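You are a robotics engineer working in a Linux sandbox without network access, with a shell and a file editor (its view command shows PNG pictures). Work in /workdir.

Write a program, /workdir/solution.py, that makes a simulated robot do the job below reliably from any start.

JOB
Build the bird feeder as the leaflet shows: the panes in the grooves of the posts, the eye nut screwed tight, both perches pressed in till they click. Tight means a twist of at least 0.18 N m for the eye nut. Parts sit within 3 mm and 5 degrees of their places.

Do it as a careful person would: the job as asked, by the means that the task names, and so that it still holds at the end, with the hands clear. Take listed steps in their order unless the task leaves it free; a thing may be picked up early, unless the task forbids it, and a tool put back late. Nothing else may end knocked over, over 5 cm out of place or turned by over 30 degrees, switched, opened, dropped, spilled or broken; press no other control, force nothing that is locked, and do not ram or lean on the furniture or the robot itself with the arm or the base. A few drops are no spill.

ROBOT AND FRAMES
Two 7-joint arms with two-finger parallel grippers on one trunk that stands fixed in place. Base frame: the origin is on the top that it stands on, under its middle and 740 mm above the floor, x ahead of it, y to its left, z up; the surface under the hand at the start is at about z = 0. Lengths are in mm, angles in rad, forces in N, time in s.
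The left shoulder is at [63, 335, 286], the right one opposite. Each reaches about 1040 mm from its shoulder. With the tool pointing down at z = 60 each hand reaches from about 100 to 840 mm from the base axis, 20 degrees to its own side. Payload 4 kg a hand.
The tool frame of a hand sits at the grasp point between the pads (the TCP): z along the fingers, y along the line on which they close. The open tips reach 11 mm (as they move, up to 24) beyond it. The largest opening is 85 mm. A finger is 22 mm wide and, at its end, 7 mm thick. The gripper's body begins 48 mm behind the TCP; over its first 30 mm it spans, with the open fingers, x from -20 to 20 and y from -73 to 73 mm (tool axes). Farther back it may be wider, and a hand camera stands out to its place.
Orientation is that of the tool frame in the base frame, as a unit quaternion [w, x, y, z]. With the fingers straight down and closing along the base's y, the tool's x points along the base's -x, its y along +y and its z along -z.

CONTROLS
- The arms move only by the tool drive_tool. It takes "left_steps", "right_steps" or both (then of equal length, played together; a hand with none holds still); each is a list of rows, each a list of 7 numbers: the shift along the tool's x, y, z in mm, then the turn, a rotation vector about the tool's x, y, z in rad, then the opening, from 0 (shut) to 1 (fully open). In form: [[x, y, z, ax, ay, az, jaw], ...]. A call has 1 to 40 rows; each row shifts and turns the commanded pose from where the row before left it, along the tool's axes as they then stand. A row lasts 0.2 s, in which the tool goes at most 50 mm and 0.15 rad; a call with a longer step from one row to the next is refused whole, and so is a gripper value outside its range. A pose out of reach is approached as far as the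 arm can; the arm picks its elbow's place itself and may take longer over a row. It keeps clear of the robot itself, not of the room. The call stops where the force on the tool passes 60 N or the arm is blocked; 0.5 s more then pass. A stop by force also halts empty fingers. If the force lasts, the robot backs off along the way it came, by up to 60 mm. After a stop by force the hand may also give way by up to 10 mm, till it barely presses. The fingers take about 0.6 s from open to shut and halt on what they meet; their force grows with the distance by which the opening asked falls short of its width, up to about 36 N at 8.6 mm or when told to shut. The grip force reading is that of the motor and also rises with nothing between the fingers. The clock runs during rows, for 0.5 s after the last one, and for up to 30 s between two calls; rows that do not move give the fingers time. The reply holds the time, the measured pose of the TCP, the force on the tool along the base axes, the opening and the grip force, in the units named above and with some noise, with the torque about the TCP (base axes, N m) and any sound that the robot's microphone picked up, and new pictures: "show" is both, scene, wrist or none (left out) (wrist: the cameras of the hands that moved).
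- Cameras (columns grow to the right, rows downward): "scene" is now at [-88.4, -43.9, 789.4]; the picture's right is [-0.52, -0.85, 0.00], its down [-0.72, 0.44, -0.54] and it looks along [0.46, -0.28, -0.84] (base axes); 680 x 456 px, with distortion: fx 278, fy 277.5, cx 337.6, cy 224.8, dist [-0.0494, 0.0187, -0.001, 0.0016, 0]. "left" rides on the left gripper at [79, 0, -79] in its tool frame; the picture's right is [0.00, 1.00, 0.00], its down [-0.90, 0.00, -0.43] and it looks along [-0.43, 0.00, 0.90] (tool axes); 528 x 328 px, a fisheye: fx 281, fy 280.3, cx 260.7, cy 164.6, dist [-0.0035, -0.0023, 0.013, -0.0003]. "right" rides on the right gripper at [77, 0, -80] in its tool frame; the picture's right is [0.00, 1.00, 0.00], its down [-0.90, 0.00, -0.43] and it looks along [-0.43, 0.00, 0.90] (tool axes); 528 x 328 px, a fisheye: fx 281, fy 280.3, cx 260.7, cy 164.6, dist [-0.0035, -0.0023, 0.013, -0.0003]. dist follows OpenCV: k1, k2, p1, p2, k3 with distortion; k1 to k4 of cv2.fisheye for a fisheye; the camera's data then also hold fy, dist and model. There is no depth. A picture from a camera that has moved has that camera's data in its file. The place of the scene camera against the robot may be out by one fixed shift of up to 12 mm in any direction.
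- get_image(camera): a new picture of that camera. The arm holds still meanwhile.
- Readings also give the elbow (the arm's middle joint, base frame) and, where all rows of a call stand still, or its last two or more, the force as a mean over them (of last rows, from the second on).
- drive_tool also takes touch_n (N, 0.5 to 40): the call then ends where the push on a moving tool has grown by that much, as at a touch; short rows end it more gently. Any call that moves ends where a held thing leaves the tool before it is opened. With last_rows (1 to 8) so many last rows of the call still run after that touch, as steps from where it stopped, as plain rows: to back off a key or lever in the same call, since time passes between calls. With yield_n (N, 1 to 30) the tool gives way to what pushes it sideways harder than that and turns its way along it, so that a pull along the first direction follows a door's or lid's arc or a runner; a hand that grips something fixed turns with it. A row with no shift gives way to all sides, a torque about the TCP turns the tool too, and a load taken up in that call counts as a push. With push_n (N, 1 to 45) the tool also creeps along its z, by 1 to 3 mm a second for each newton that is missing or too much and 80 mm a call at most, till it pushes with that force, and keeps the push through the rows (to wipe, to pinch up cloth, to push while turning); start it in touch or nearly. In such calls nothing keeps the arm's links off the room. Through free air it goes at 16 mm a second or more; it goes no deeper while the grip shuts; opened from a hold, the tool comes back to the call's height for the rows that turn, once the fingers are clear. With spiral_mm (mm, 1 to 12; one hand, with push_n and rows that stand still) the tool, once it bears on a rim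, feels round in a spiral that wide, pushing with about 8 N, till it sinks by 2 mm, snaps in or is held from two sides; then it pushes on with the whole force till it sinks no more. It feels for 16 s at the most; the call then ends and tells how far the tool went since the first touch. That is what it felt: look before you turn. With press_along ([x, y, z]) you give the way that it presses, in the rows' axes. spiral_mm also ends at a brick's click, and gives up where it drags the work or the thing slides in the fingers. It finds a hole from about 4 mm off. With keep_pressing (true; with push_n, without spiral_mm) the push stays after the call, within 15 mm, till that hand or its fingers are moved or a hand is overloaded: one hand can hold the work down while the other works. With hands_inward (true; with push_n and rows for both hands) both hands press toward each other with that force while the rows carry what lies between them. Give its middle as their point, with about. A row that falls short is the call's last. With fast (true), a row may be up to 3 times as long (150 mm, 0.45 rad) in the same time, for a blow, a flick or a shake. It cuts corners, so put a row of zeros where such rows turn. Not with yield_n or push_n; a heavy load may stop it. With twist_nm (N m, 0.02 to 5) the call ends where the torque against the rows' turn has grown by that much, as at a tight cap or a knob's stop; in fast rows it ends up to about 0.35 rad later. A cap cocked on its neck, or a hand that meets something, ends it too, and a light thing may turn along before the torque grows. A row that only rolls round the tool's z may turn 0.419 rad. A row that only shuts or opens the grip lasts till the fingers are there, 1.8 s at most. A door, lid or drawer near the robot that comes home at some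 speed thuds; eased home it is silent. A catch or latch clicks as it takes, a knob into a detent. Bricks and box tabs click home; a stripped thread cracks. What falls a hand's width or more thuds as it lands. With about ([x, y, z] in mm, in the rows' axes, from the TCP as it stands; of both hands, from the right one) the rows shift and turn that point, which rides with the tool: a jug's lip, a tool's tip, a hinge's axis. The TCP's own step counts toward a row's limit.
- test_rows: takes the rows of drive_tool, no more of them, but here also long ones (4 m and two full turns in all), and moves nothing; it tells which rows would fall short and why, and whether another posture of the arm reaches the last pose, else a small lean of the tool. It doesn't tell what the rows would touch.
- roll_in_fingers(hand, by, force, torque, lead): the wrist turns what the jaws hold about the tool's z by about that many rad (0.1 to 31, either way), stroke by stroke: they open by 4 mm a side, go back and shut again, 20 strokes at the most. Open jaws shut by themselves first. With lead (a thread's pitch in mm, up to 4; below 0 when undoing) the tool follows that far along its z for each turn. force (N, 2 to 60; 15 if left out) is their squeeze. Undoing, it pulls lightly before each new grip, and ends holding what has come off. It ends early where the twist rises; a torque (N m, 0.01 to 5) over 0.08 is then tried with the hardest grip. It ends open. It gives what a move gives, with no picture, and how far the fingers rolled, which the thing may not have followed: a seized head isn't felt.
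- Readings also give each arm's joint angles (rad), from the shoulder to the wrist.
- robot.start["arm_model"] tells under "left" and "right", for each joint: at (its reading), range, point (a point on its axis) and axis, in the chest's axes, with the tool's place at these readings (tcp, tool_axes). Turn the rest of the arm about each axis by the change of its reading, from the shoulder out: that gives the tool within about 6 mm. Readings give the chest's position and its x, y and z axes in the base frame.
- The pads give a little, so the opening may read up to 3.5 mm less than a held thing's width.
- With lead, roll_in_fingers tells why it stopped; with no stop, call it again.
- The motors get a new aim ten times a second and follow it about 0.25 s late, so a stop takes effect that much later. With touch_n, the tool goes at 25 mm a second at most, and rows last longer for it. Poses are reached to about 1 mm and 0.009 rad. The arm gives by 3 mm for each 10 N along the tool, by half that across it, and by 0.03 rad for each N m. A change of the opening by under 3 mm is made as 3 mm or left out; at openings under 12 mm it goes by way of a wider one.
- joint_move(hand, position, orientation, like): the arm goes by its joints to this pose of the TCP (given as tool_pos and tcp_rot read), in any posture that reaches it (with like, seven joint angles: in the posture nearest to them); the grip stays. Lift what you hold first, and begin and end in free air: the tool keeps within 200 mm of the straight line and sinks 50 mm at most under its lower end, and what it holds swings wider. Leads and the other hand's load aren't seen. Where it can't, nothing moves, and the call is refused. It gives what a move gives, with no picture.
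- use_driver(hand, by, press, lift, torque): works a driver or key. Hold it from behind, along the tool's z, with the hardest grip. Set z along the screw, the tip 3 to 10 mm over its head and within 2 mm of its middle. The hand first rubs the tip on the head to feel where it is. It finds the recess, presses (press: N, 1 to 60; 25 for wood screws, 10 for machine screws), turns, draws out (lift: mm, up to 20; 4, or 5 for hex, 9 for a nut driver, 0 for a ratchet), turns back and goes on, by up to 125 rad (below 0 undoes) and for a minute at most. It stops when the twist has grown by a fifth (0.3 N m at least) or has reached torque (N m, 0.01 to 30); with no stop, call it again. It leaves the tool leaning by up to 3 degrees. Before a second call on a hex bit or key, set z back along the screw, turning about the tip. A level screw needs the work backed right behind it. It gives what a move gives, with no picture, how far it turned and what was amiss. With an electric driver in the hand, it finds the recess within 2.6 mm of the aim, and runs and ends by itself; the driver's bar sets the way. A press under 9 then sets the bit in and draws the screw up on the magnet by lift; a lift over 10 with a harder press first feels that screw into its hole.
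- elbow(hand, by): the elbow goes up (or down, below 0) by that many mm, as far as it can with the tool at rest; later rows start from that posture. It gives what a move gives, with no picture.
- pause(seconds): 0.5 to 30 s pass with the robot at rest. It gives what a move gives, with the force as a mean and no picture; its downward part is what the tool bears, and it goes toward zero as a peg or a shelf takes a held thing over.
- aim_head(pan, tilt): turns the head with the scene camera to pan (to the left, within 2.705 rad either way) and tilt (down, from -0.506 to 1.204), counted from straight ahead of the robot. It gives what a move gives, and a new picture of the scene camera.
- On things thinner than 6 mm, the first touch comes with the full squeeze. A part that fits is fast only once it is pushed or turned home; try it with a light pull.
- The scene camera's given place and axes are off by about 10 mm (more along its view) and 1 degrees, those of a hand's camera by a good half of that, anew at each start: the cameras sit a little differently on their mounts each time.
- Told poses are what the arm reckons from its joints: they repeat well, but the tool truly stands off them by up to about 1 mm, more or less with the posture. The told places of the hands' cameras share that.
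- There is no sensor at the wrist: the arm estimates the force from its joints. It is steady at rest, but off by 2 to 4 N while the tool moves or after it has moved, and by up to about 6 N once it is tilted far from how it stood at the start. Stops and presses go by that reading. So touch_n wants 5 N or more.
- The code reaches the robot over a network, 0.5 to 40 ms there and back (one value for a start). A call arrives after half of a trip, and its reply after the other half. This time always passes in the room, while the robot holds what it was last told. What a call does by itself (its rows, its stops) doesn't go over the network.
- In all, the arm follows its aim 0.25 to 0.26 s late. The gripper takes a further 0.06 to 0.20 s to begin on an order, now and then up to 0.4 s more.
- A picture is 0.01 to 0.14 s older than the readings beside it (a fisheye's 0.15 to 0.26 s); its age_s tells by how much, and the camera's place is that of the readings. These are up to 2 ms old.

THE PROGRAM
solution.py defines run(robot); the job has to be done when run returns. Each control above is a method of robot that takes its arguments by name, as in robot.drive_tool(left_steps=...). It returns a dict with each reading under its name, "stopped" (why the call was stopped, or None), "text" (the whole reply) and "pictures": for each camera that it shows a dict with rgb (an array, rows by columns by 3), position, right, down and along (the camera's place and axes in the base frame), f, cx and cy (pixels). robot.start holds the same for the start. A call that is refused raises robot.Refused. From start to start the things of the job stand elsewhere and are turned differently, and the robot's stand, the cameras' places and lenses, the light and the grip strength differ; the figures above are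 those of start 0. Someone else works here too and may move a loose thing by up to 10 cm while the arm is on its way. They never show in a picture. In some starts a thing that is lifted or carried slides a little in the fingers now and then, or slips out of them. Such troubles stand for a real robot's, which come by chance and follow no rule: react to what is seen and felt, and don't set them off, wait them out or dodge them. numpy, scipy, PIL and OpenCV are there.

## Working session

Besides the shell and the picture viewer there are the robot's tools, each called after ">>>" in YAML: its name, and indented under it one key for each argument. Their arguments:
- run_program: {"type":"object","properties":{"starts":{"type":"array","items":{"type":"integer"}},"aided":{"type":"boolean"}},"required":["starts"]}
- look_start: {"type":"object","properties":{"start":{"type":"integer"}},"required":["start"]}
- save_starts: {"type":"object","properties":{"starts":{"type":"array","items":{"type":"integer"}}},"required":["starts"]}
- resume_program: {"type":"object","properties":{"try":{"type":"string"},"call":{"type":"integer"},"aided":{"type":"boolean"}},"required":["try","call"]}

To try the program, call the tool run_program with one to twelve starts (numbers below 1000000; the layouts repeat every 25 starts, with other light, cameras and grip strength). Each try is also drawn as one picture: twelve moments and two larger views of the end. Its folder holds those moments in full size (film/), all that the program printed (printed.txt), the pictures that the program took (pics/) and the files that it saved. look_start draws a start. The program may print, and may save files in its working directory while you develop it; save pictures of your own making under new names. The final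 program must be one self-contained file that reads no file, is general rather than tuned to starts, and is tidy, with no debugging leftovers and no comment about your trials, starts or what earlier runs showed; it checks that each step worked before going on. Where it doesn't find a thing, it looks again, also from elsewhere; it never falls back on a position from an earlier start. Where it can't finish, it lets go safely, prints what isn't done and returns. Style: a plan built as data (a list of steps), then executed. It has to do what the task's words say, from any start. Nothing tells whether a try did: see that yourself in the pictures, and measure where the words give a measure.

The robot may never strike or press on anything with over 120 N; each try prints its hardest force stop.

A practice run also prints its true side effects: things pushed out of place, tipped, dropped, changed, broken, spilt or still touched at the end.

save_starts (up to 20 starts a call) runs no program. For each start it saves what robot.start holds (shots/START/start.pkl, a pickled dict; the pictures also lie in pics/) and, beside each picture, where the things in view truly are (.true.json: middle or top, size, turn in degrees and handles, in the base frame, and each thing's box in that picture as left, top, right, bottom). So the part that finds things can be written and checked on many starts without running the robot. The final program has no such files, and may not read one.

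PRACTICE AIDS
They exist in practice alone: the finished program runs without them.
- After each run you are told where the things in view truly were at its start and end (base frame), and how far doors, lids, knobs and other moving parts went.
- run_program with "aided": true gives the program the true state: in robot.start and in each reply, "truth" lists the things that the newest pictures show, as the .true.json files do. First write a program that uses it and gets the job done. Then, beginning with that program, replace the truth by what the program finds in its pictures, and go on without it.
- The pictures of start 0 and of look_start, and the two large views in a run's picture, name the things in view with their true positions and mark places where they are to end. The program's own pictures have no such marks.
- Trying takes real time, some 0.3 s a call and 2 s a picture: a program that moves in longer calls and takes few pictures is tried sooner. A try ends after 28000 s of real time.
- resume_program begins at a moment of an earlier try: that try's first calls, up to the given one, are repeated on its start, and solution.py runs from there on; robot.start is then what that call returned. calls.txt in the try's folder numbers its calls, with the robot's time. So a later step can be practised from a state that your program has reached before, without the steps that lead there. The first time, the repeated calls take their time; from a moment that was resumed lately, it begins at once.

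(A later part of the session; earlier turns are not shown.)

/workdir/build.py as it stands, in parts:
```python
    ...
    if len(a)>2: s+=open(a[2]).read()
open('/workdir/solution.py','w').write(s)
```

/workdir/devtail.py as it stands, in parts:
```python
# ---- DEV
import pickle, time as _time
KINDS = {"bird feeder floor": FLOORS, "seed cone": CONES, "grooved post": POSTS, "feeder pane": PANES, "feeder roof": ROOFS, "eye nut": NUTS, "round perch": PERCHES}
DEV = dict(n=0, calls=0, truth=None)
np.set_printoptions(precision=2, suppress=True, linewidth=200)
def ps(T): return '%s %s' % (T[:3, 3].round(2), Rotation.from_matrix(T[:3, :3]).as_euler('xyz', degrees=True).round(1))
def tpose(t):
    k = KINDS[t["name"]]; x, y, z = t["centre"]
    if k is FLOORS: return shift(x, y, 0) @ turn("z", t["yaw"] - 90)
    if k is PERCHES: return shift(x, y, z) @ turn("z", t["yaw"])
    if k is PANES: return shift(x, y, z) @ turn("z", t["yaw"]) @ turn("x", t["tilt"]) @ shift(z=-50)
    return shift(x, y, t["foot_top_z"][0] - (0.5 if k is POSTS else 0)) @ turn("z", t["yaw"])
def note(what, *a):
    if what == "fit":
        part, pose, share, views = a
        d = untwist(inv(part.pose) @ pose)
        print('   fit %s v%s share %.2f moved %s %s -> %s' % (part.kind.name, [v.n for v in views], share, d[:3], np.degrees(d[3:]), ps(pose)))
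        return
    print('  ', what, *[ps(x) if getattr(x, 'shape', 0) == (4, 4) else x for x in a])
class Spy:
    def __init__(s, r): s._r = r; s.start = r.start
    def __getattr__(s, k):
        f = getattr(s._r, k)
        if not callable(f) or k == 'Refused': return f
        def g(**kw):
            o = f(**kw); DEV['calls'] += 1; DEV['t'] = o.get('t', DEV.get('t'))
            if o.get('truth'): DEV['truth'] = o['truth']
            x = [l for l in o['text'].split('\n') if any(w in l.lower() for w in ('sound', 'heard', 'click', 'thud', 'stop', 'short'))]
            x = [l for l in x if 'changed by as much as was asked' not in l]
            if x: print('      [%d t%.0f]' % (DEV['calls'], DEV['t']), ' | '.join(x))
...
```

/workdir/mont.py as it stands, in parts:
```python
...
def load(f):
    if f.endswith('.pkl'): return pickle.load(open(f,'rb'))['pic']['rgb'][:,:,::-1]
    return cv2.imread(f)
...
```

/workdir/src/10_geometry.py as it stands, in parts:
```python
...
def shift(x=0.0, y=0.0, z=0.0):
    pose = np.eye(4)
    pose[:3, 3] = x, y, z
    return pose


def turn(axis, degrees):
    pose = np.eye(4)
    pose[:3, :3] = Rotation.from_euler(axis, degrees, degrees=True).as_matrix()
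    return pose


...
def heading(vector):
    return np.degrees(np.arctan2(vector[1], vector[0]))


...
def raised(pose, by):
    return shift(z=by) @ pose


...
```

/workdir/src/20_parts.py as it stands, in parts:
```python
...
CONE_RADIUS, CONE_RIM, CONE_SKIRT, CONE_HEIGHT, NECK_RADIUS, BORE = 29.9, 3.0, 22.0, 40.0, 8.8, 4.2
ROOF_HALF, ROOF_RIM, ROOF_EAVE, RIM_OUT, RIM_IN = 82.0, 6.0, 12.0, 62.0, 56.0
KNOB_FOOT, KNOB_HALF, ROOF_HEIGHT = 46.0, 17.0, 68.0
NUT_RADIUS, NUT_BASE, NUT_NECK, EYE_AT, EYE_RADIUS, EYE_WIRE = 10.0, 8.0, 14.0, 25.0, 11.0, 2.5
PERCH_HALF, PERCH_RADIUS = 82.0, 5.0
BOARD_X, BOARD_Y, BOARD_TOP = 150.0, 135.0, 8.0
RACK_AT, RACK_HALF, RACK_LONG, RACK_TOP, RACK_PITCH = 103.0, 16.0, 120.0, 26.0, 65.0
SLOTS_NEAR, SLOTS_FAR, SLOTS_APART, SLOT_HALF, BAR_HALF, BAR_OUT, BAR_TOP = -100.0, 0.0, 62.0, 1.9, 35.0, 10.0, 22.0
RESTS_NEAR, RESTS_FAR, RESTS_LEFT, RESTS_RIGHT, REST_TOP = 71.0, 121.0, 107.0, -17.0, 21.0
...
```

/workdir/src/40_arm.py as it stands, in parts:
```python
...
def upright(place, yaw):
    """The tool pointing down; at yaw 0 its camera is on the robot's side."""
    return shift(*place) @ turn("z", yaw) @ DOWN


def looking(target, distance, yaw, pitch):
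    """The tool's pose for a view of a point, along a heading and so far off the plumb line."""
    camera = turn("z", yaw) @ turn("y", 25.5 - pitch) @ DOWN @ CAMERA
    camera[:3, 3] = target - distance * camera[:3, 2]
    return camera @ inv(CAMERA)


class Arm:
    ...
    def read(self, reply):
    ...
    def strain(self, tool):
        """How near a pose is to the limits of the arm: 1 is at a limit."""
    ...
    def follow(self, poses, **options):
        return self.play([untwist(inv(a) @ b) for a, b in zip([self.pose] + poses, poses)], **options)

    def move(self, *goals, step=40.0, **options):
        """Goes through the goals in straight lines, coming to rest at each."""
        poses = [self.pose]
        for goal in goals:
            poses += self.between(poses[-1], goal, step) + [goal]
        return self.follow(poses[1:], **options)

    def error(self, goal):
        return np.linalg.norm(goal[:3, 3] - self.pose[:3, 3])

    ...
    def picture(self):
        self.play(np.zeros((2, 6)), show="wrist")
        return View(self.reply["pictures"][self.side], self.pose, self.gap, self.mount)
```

View /workdir/v/a.png

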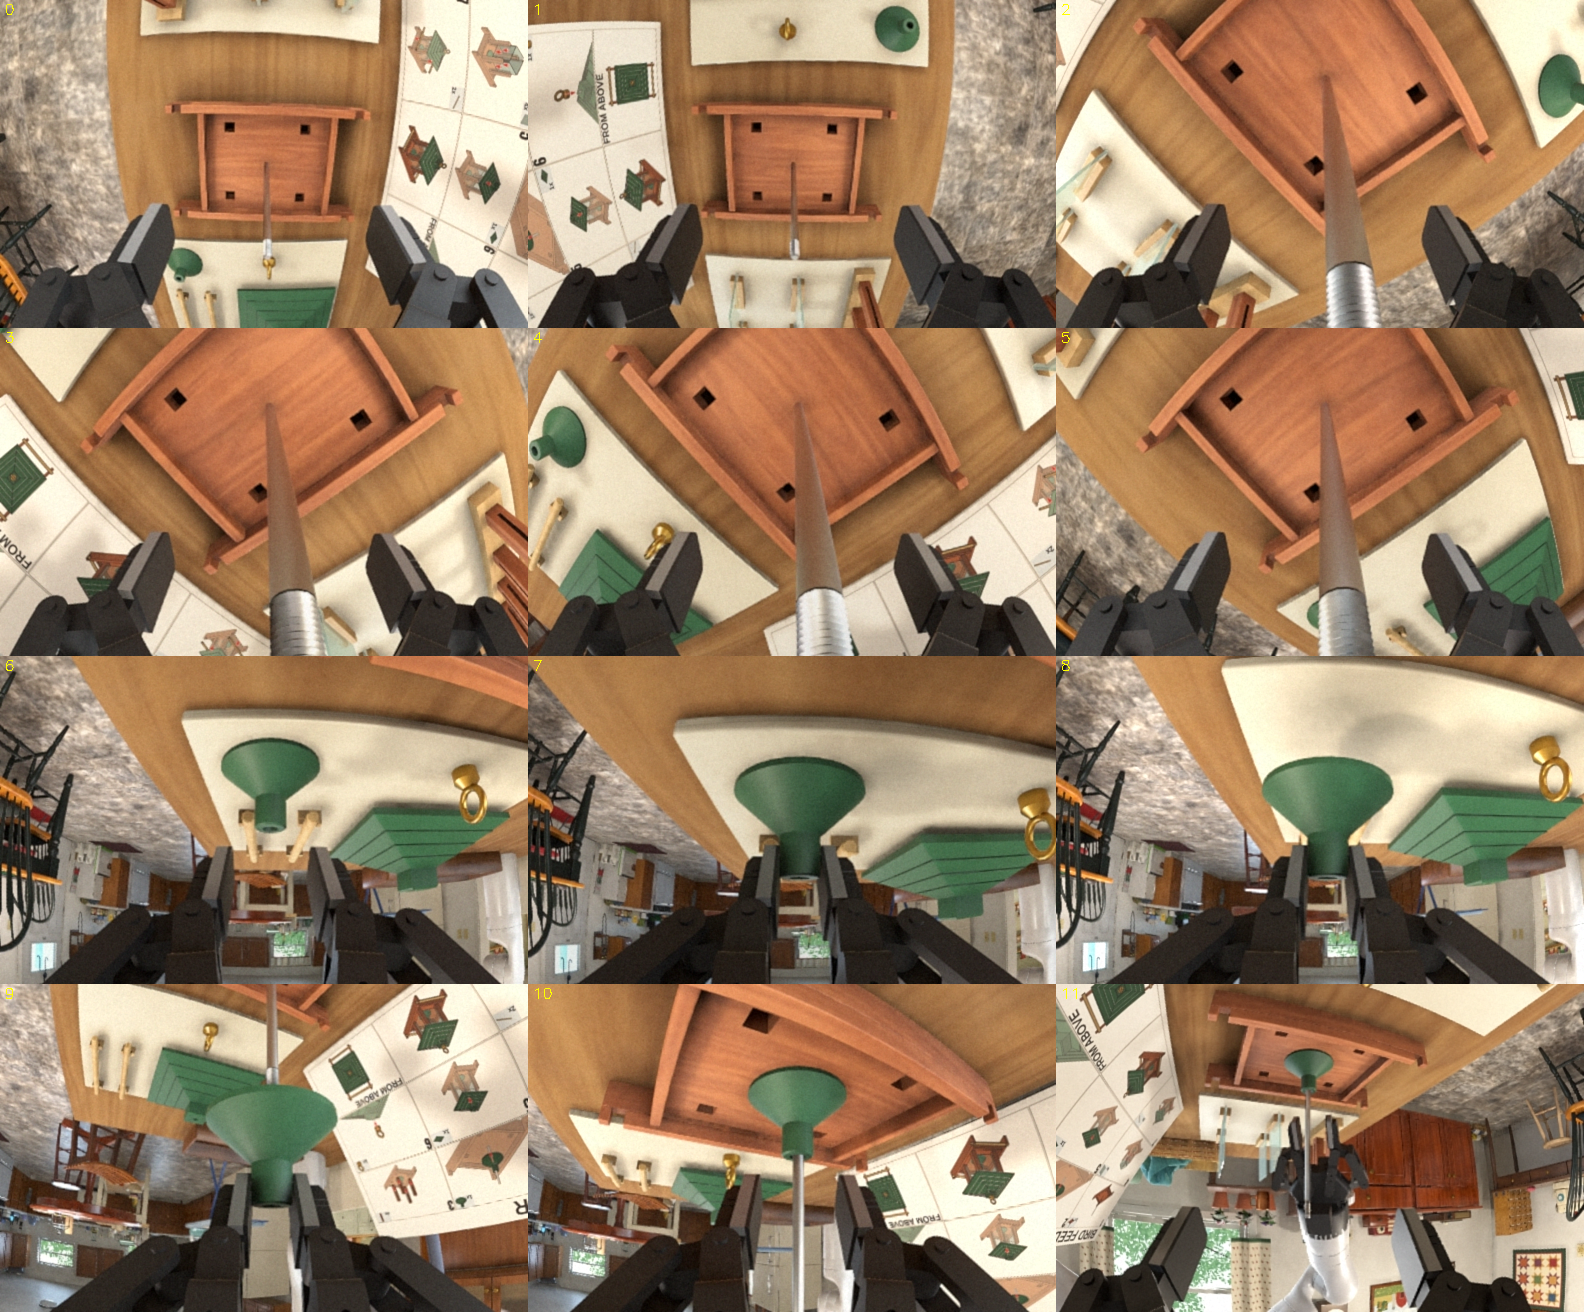

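```bash
cd /workdir && python3 - <<'E'
import json,glob,pickle,numpy as np
for s in range(25):
    T={}
    for c in ['scene','left','right']:
        for t in json.load(open(f'shots/{s}/pics/000_{c}.true.json'))['things']:
            T[(t['name'],tuple(t['centre']))]=t
    d=pickle.load(open(f'shots/{s}/start.pkl','rb'))
    o=[]
    for k in sorted(T):
        t=T[k]
        if t['name'] in ('bird feeder floor','cream parts board','leaflet','seed cone','eye nut','feeder roof'): o.append('%s %s y%d'%(t['name'][-5:],[int(x) for x in t['centre'][:2]],t['yaw']))
    o.append('posts '+str([int(T[k]['yaw']) for k in sorted(T) if 'post' in k[0]]))
    o.append('perch '+str([(int(T[k]['centre'][0]),int(T[k]['centre'][1]),int(T[k]['centre'][2]),int(T[k]['tilt'])) for k in sorted(T) if 'perch' in k[0]]))
    print(s,[int(x) for x in d['left_tool_pos']],[int(x) for x in d['right_tool_pos']],' | '.join(o))
E
```

```text
0 [543, -6, 293] [419, -546, 322] floor [519, -181] y84 | board [526, -494] y95 | board [533, 80] y89 | e nut [502, -20] y89 |  roof [474, 121] y89 |  cone [637, -11] y89 | posts [5, -175, 95, 95] | perch [(605, 124, 21, 9), (655, 123, 21, 9)]
1 [451, -85, 245] [398, -601, 311] floor [543, -229] y95 | board [537, 47] y87 | e nut [502, -51] y87 |  roof [480, 90] y87 | aflet [255, -225] y89 |  cone [637, -48] y87 | posts [90, 90, 180, 0] | perch [(610, 88, 21, 9), (660, 85, 21, 9)]
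2 [376, -2, 270] [363, -498, 344] floor [512, -213] y89 | board [533, 50] y91 | e nut [504, -50] y91 |  roof [472, 89] y91 | aflet [244, -234] y90 |  cone [639, -38] y91 | posts [88, 88, 178, -2] | perch [(603, 96, 21, 9), (653, 97, 21, 9)]
3 [540, -47, 343] [442, -487, 305] floor [510, -196] y95 | board [524, -503] y87 | e nut [491, -31] y82 |  roof [480, 112] y82 | aflet [248, -297] y89 |  cone [626, -39] y82 | posts [87, 87, 177, -3] | perch [(611, 99, 21, 9), (660, 92, 21, 9)]
4 [453, -75, 353] [434, -614, 284] floor [505, -218] y105 | board [523, -498] y89 | e nut [499, -13] y86 |  roof [478, 129] y86 |  cone [634, -11] y86 | posts [89, 89, 179, -1] | perch [(609, 126, 21, 9), (658, 123, 21, 9)]
5 [540, -61, 282] [500, -553, 245] floor [533, -203] y92 | board [517, -499] y89 | board [536, 51] y88 | e nut [503, -48] y88 |  roof [477, 93] y88 |  cone [638, -42] y88 | posts [89, 89, 179, -1] | perch [(608, 94, 21, 9), (658, 93, 21, 9)]
6 [537, -77, 319] [426, -441, 248] floor [517, -220] y97 | board [518, -467] y88 | e nut [502, -22] y88 |  roof [477, 119] y88 | aflet [249, -236] y90 |  cone [637, -17] y88 | posts [88, 88, 178, -2] | perch [(607, 119, 21, 9), (657, 118, 21, 9)]
7 [538, -72, 302] [425, -620, 248] floor [549, -228] y95 | board [530, -515] y90 | e nut [501, -7] y87 |  roof [478, 135] y87 |  cone [636, -3] y87 | posts [90, 90, 180, 0] | perch [(609, 134, 21, 9), (659, 131, 21, 9)]
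8 [542, -39, 337] [373, -575, 353] floor [511, -252] y86 | board [537, 58] y84 | e nut [497, -38] y84 |  roof [482, 104] y84 |  cone [632, -42] y84 | posts [90, 90, 180, 0] | perch [(612, 96, 21, 9), (662, 90, 21, 9)]
9 [542, -4, 314] [422, -532, 349] floor [527, -226] y91 | board [513, -487] y90 | board [532, 56] y89 | e nut [501, -44] y89 |  roof [473, 97] y89 |  cone [636, -35] y89 | posts [90, 90, -180, 0] | perch [(603, 100, 21, 9), (653, 100, 21, 9)]
10 [374, -37, 278] [459, -487, 306] floor [538, -210] y104 | board [518, -497] y92 | e nut [500, -33] y89 |  roof [472, 107] y89 | aflet [250, -220] y90 |  cone [635, -25] y89 | posts [2, -178, 92, 92] | perch [(603, 110, 21, 9), (653, 110, 21, 9)]
11 [542, -38, 346] [437, -557, 304] floor [511, -220] y92 | board [529, -482] y92 | board [539, 63] y86 | e nut [502, -35] y86 |  roof [481, 107] y86 |  cone [638, -34] y86 | posts [2, -178, 92, 92] | perch [(612, 103, 21, 9), (662, 100, 21, 9)]
12 [539, -71, 303] [409, -563, 352] floor [539, -229] y103 | board [530, -515] y90 | board [533, 81] y91 | e nut [505, -19] y91 |  roof [473, 120] y91 |  cone [639, -8] y91 | posts [90, 90, 180, 0] | perch [(603, 127, 21, 9), (653, 128, 21, 9)]
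13 [375, -18, 267] [454, -636, 272] floor [526, -216] y75 | board [530, -515] y90 | e nut [505, -41] y91 |  roof [472, 98] y91 |  cone [640, -28] y91 | posts [90, 90, 180, 0] | perch [(602, 106, 21, 9), (652, 107, 21, 9)]
14 [542, -26, 348] [378, -499, 346] floor [504, -190] y89 | board [520, -504] y91 | board [531, 76] y89 | e nut [500, -23] y89 |  roof [472, 117] y89 |  cone [636, -15] y89 | posts [1, -179, 91, 91] | perch [(603, 121, 21, 9), (653, 120, 21, 9)]
15 [451, -86, 281] [382, -556, 353] floor [519, -230] y97 | board [535, 67] y88 | e nut [502, -32] y88 |  roof [476, 109] y88 | aflet [254, -215] y88 |  cone [637, -26] y88 | posts [88, 88, 178, -2] | perch [(607, 110, 21, 9), (657, 108, 21, 9)]
16 [539, -66, 297] [414, -561, 324] floor [513, -219] y92 | board [524, -472] y86 | board [536, 53] y82 | e nut [492, -42] y82 |  roof [482, 101] y82 |  cone [627, -52] y82 | posts [86, 86, 176, -4] | perch [(612, 87, 21, 9), (662, 80, 21, 9)]
17 [543, -10, 295] [418, -447, 284] floor [528, -230] y100 | board [516, -513] y90 | board [537, 72] y80 | e nut [489, -21] y80 |  roof [485, 123] y80 |  cone [624, -35] y80 | posts [90, 90, 180, 0] | perch [(614, 104, 21, 9), (664, 95, 21, 9)]
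18 [369, -73, 323] [434, -614, 285] floor [522, -249] y87 | board [531, -504] y88 | e nut [495, -24] y85 |  roof [477, 118] y85 | aflet [250, -214] y90 |  cone [631, -25] y85 | posts [88, 88, 178, -2] | perch [(607, 113, 21, 9), (657, 109, 21, 9)]
19 [376, -1, 251] [449, -537, 272] floor [527, -245] y99 | board [530, -515] y90 | board [536, 60] y89 | e nut [505, -39] y89 |  roof [477, 101] y89 |  cone [640, -31] y89 | posts [90, 90, 180, 0] | perch [(607, 104, 21, 9), (657, 104, 21, 9)]
20 [375, -22, 265] [400, -481, 294] floor [508, -267] y100 | board [530, -515] y90 | e nut [501, -24] y87 |  roof [479, 117] y87 | aflet [242, -227] y88 |  cone [636, -22] y87 | posts [90, 90, 180, 0] | perch [(610, 114, 21, 9), (660, 111, 21, 9)]
21 [375, -19, 272] [452, -545, 312] floor [514, -242] y84 | board [525, -504] y92 | e nut [504, -19] y89 |  roof [478, 121] y89 | aflet [244, -253] y86 |  cone [639, -13] y89 | posts [2, -178, 92, 92] | perch [(608, 123, 21, 9), (658, 122, 21, 9)]
22 [538, -73, 286] [391, -489, 349] floor [525, -189] y84 | board [524, -509] y89 | board [531, 85] y91 | e nut [503, -15] y91 |  roof [471, 124] y91 |  cone [638, -3] y91 | posts [89, 89, 179, -1] | perch [(602, 131, 21, 9), (652, 132, 21, 9)]
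23 [542, -37, 289] [415, -627, 288] floor [507, -185] y87 | board [531, 73] y90 | e nut [502, -27] y90 |  roof [471, 113] y90 |  cone [637, -16] y90 | posts [88, 88, 178, -2] | perch [(601, 119, 21, 9), (651, 119, 21, 9)]
24 [539, -57, 300] [451, -602, 261] floor [524, -211] y70 | board [525, -508] y91 | e nut [498, -19] y87 |  roof [476, 122] y87 |  cone [633, -17] y87 | posts [1, 91, -179, 91] | perch [(607, 120, 21, 9), (656, 117, 21, 9)]
```

```bash
cd /workdir && mkdir -p old && cp -r src old/src1 && cp devtail.py old/devtail1.py && python3 - <<'E'
import re
p='src/20_parts.py'; s=open(p).read()
s=s.replace("ROOF_HALF, ROOF_RIM, ROOF_EAVE, RIM_OUT, RIM_IN = 82.0, 6.0, 12.0, 62.0, 56.0","ROOF_HALF, ROOF_RIM, ROOF_EAVE, RIM_OUT, RIM_IN = 82.0, 6.0, 12.0, 61.8, 57.5")
s=s.replace("= 10.0, 8.0, 14.0, 25.0, 11.0, 2.5","= 9.8, 8.2, 14.0, 25.1, 10.8, 2.6")
s=s.replace("BOARD_X, BOARD_Y, BOARD_TOP = 150.0, 135.0, 8.0","BOARD_X, BOARD_Y, BOARD_TOP = 149.7, 134.6, 8.0")
s=s.replace("= 103.0, 16.0, 120.0, 26.0, 65.0","= 105.0, 16.0, 119.8, 25.8, 65.0")
s=s.replace("= -100.0, 0.0, 62.0, 1.9, 35.0, 10.0, 22.0","= -100.0, 0.0, 62.0, 2.2, 35.0, 10.1, 23.8")
open(p,'w').write(s)
src=''.join(open('src/'+f).read() for f in ['10_geometry.py','20_parts.py','30_vision.py','40_arm.py'])
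src+='''
import pickle
def run(robot):
    arm,helper=Arm(robot,'right'),Arm(robot,'left'); n=0
    def save(a):
        nonlocal n
        v=a.picture(); pickle.dump(dict(pic=a.reply['pictures'][a.side],tool=v.tool,gap=v.gap,mount=np.zeros(6),truth=a.reply.get('truth'),side=a.side,state=None),open('v%03d.pkl'%n,'wb')); n+=1; return a.reply.get('truth')
    helper.move(upright((330,420,330),180),step=45.0)
    def over(p,order):
        az=heading(np.array(p)-arm.shoulder)
        for y in order:
            T=looking(np.array(p,float),370,az+y,22); s=arm.move(T,step=45.0); print(p,y,round(arm.strain(T),2),round(arm.error(T),1),s,T[:3,3].round()); t=save(arm)
        return t
    t=over((525,-220,0),(300,180,60))
    F=np.array([x['centre'] for x in t if 'floor' in x['name']][0]); F[2]=0
    first=True
    for yaw in (50,140,230,320):
        T=shift(*F)@turn('z',yaw)@upright((45,0,125),0)
        if first: arm.move(raised(T,120),step=45.0); t=save(arm); F=np.array([x['centre'] for x in t if 'floor' in x['name']][0]); F[2]=0; T=shift(*F)@turn('z',yaw)@upright((45,0,125),0); arm.move(raised(T,120),T); first=False
        else: arm.follow([shift(*F)@turn('z',yaw-90+90*k/12)@upright((45,0,125),0) for k in range(1,13)])
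        save(arm)
    arm.move(raised(arm.pose,130))
    over((535,65,0),(300,180,60))
    over((525,-500,0),(60,180,300))
    for yaw,pitch,d,roll in ((-45,72,290,0),(-55,72,290,0)):
        T=looking(F+(0,0,120),d,yaw,pitch); s=helper.move(raised(T,100),T); print('watch',helper.strain(T),helper.error(T),s,helper.reply['left_joint angles'],T[:3,3]); save(helper)
    print(helper.reply['t'])
'''
open('solution.py','w').write(src)
E
python3 -c "import solution"
```

```text
(no output)
```

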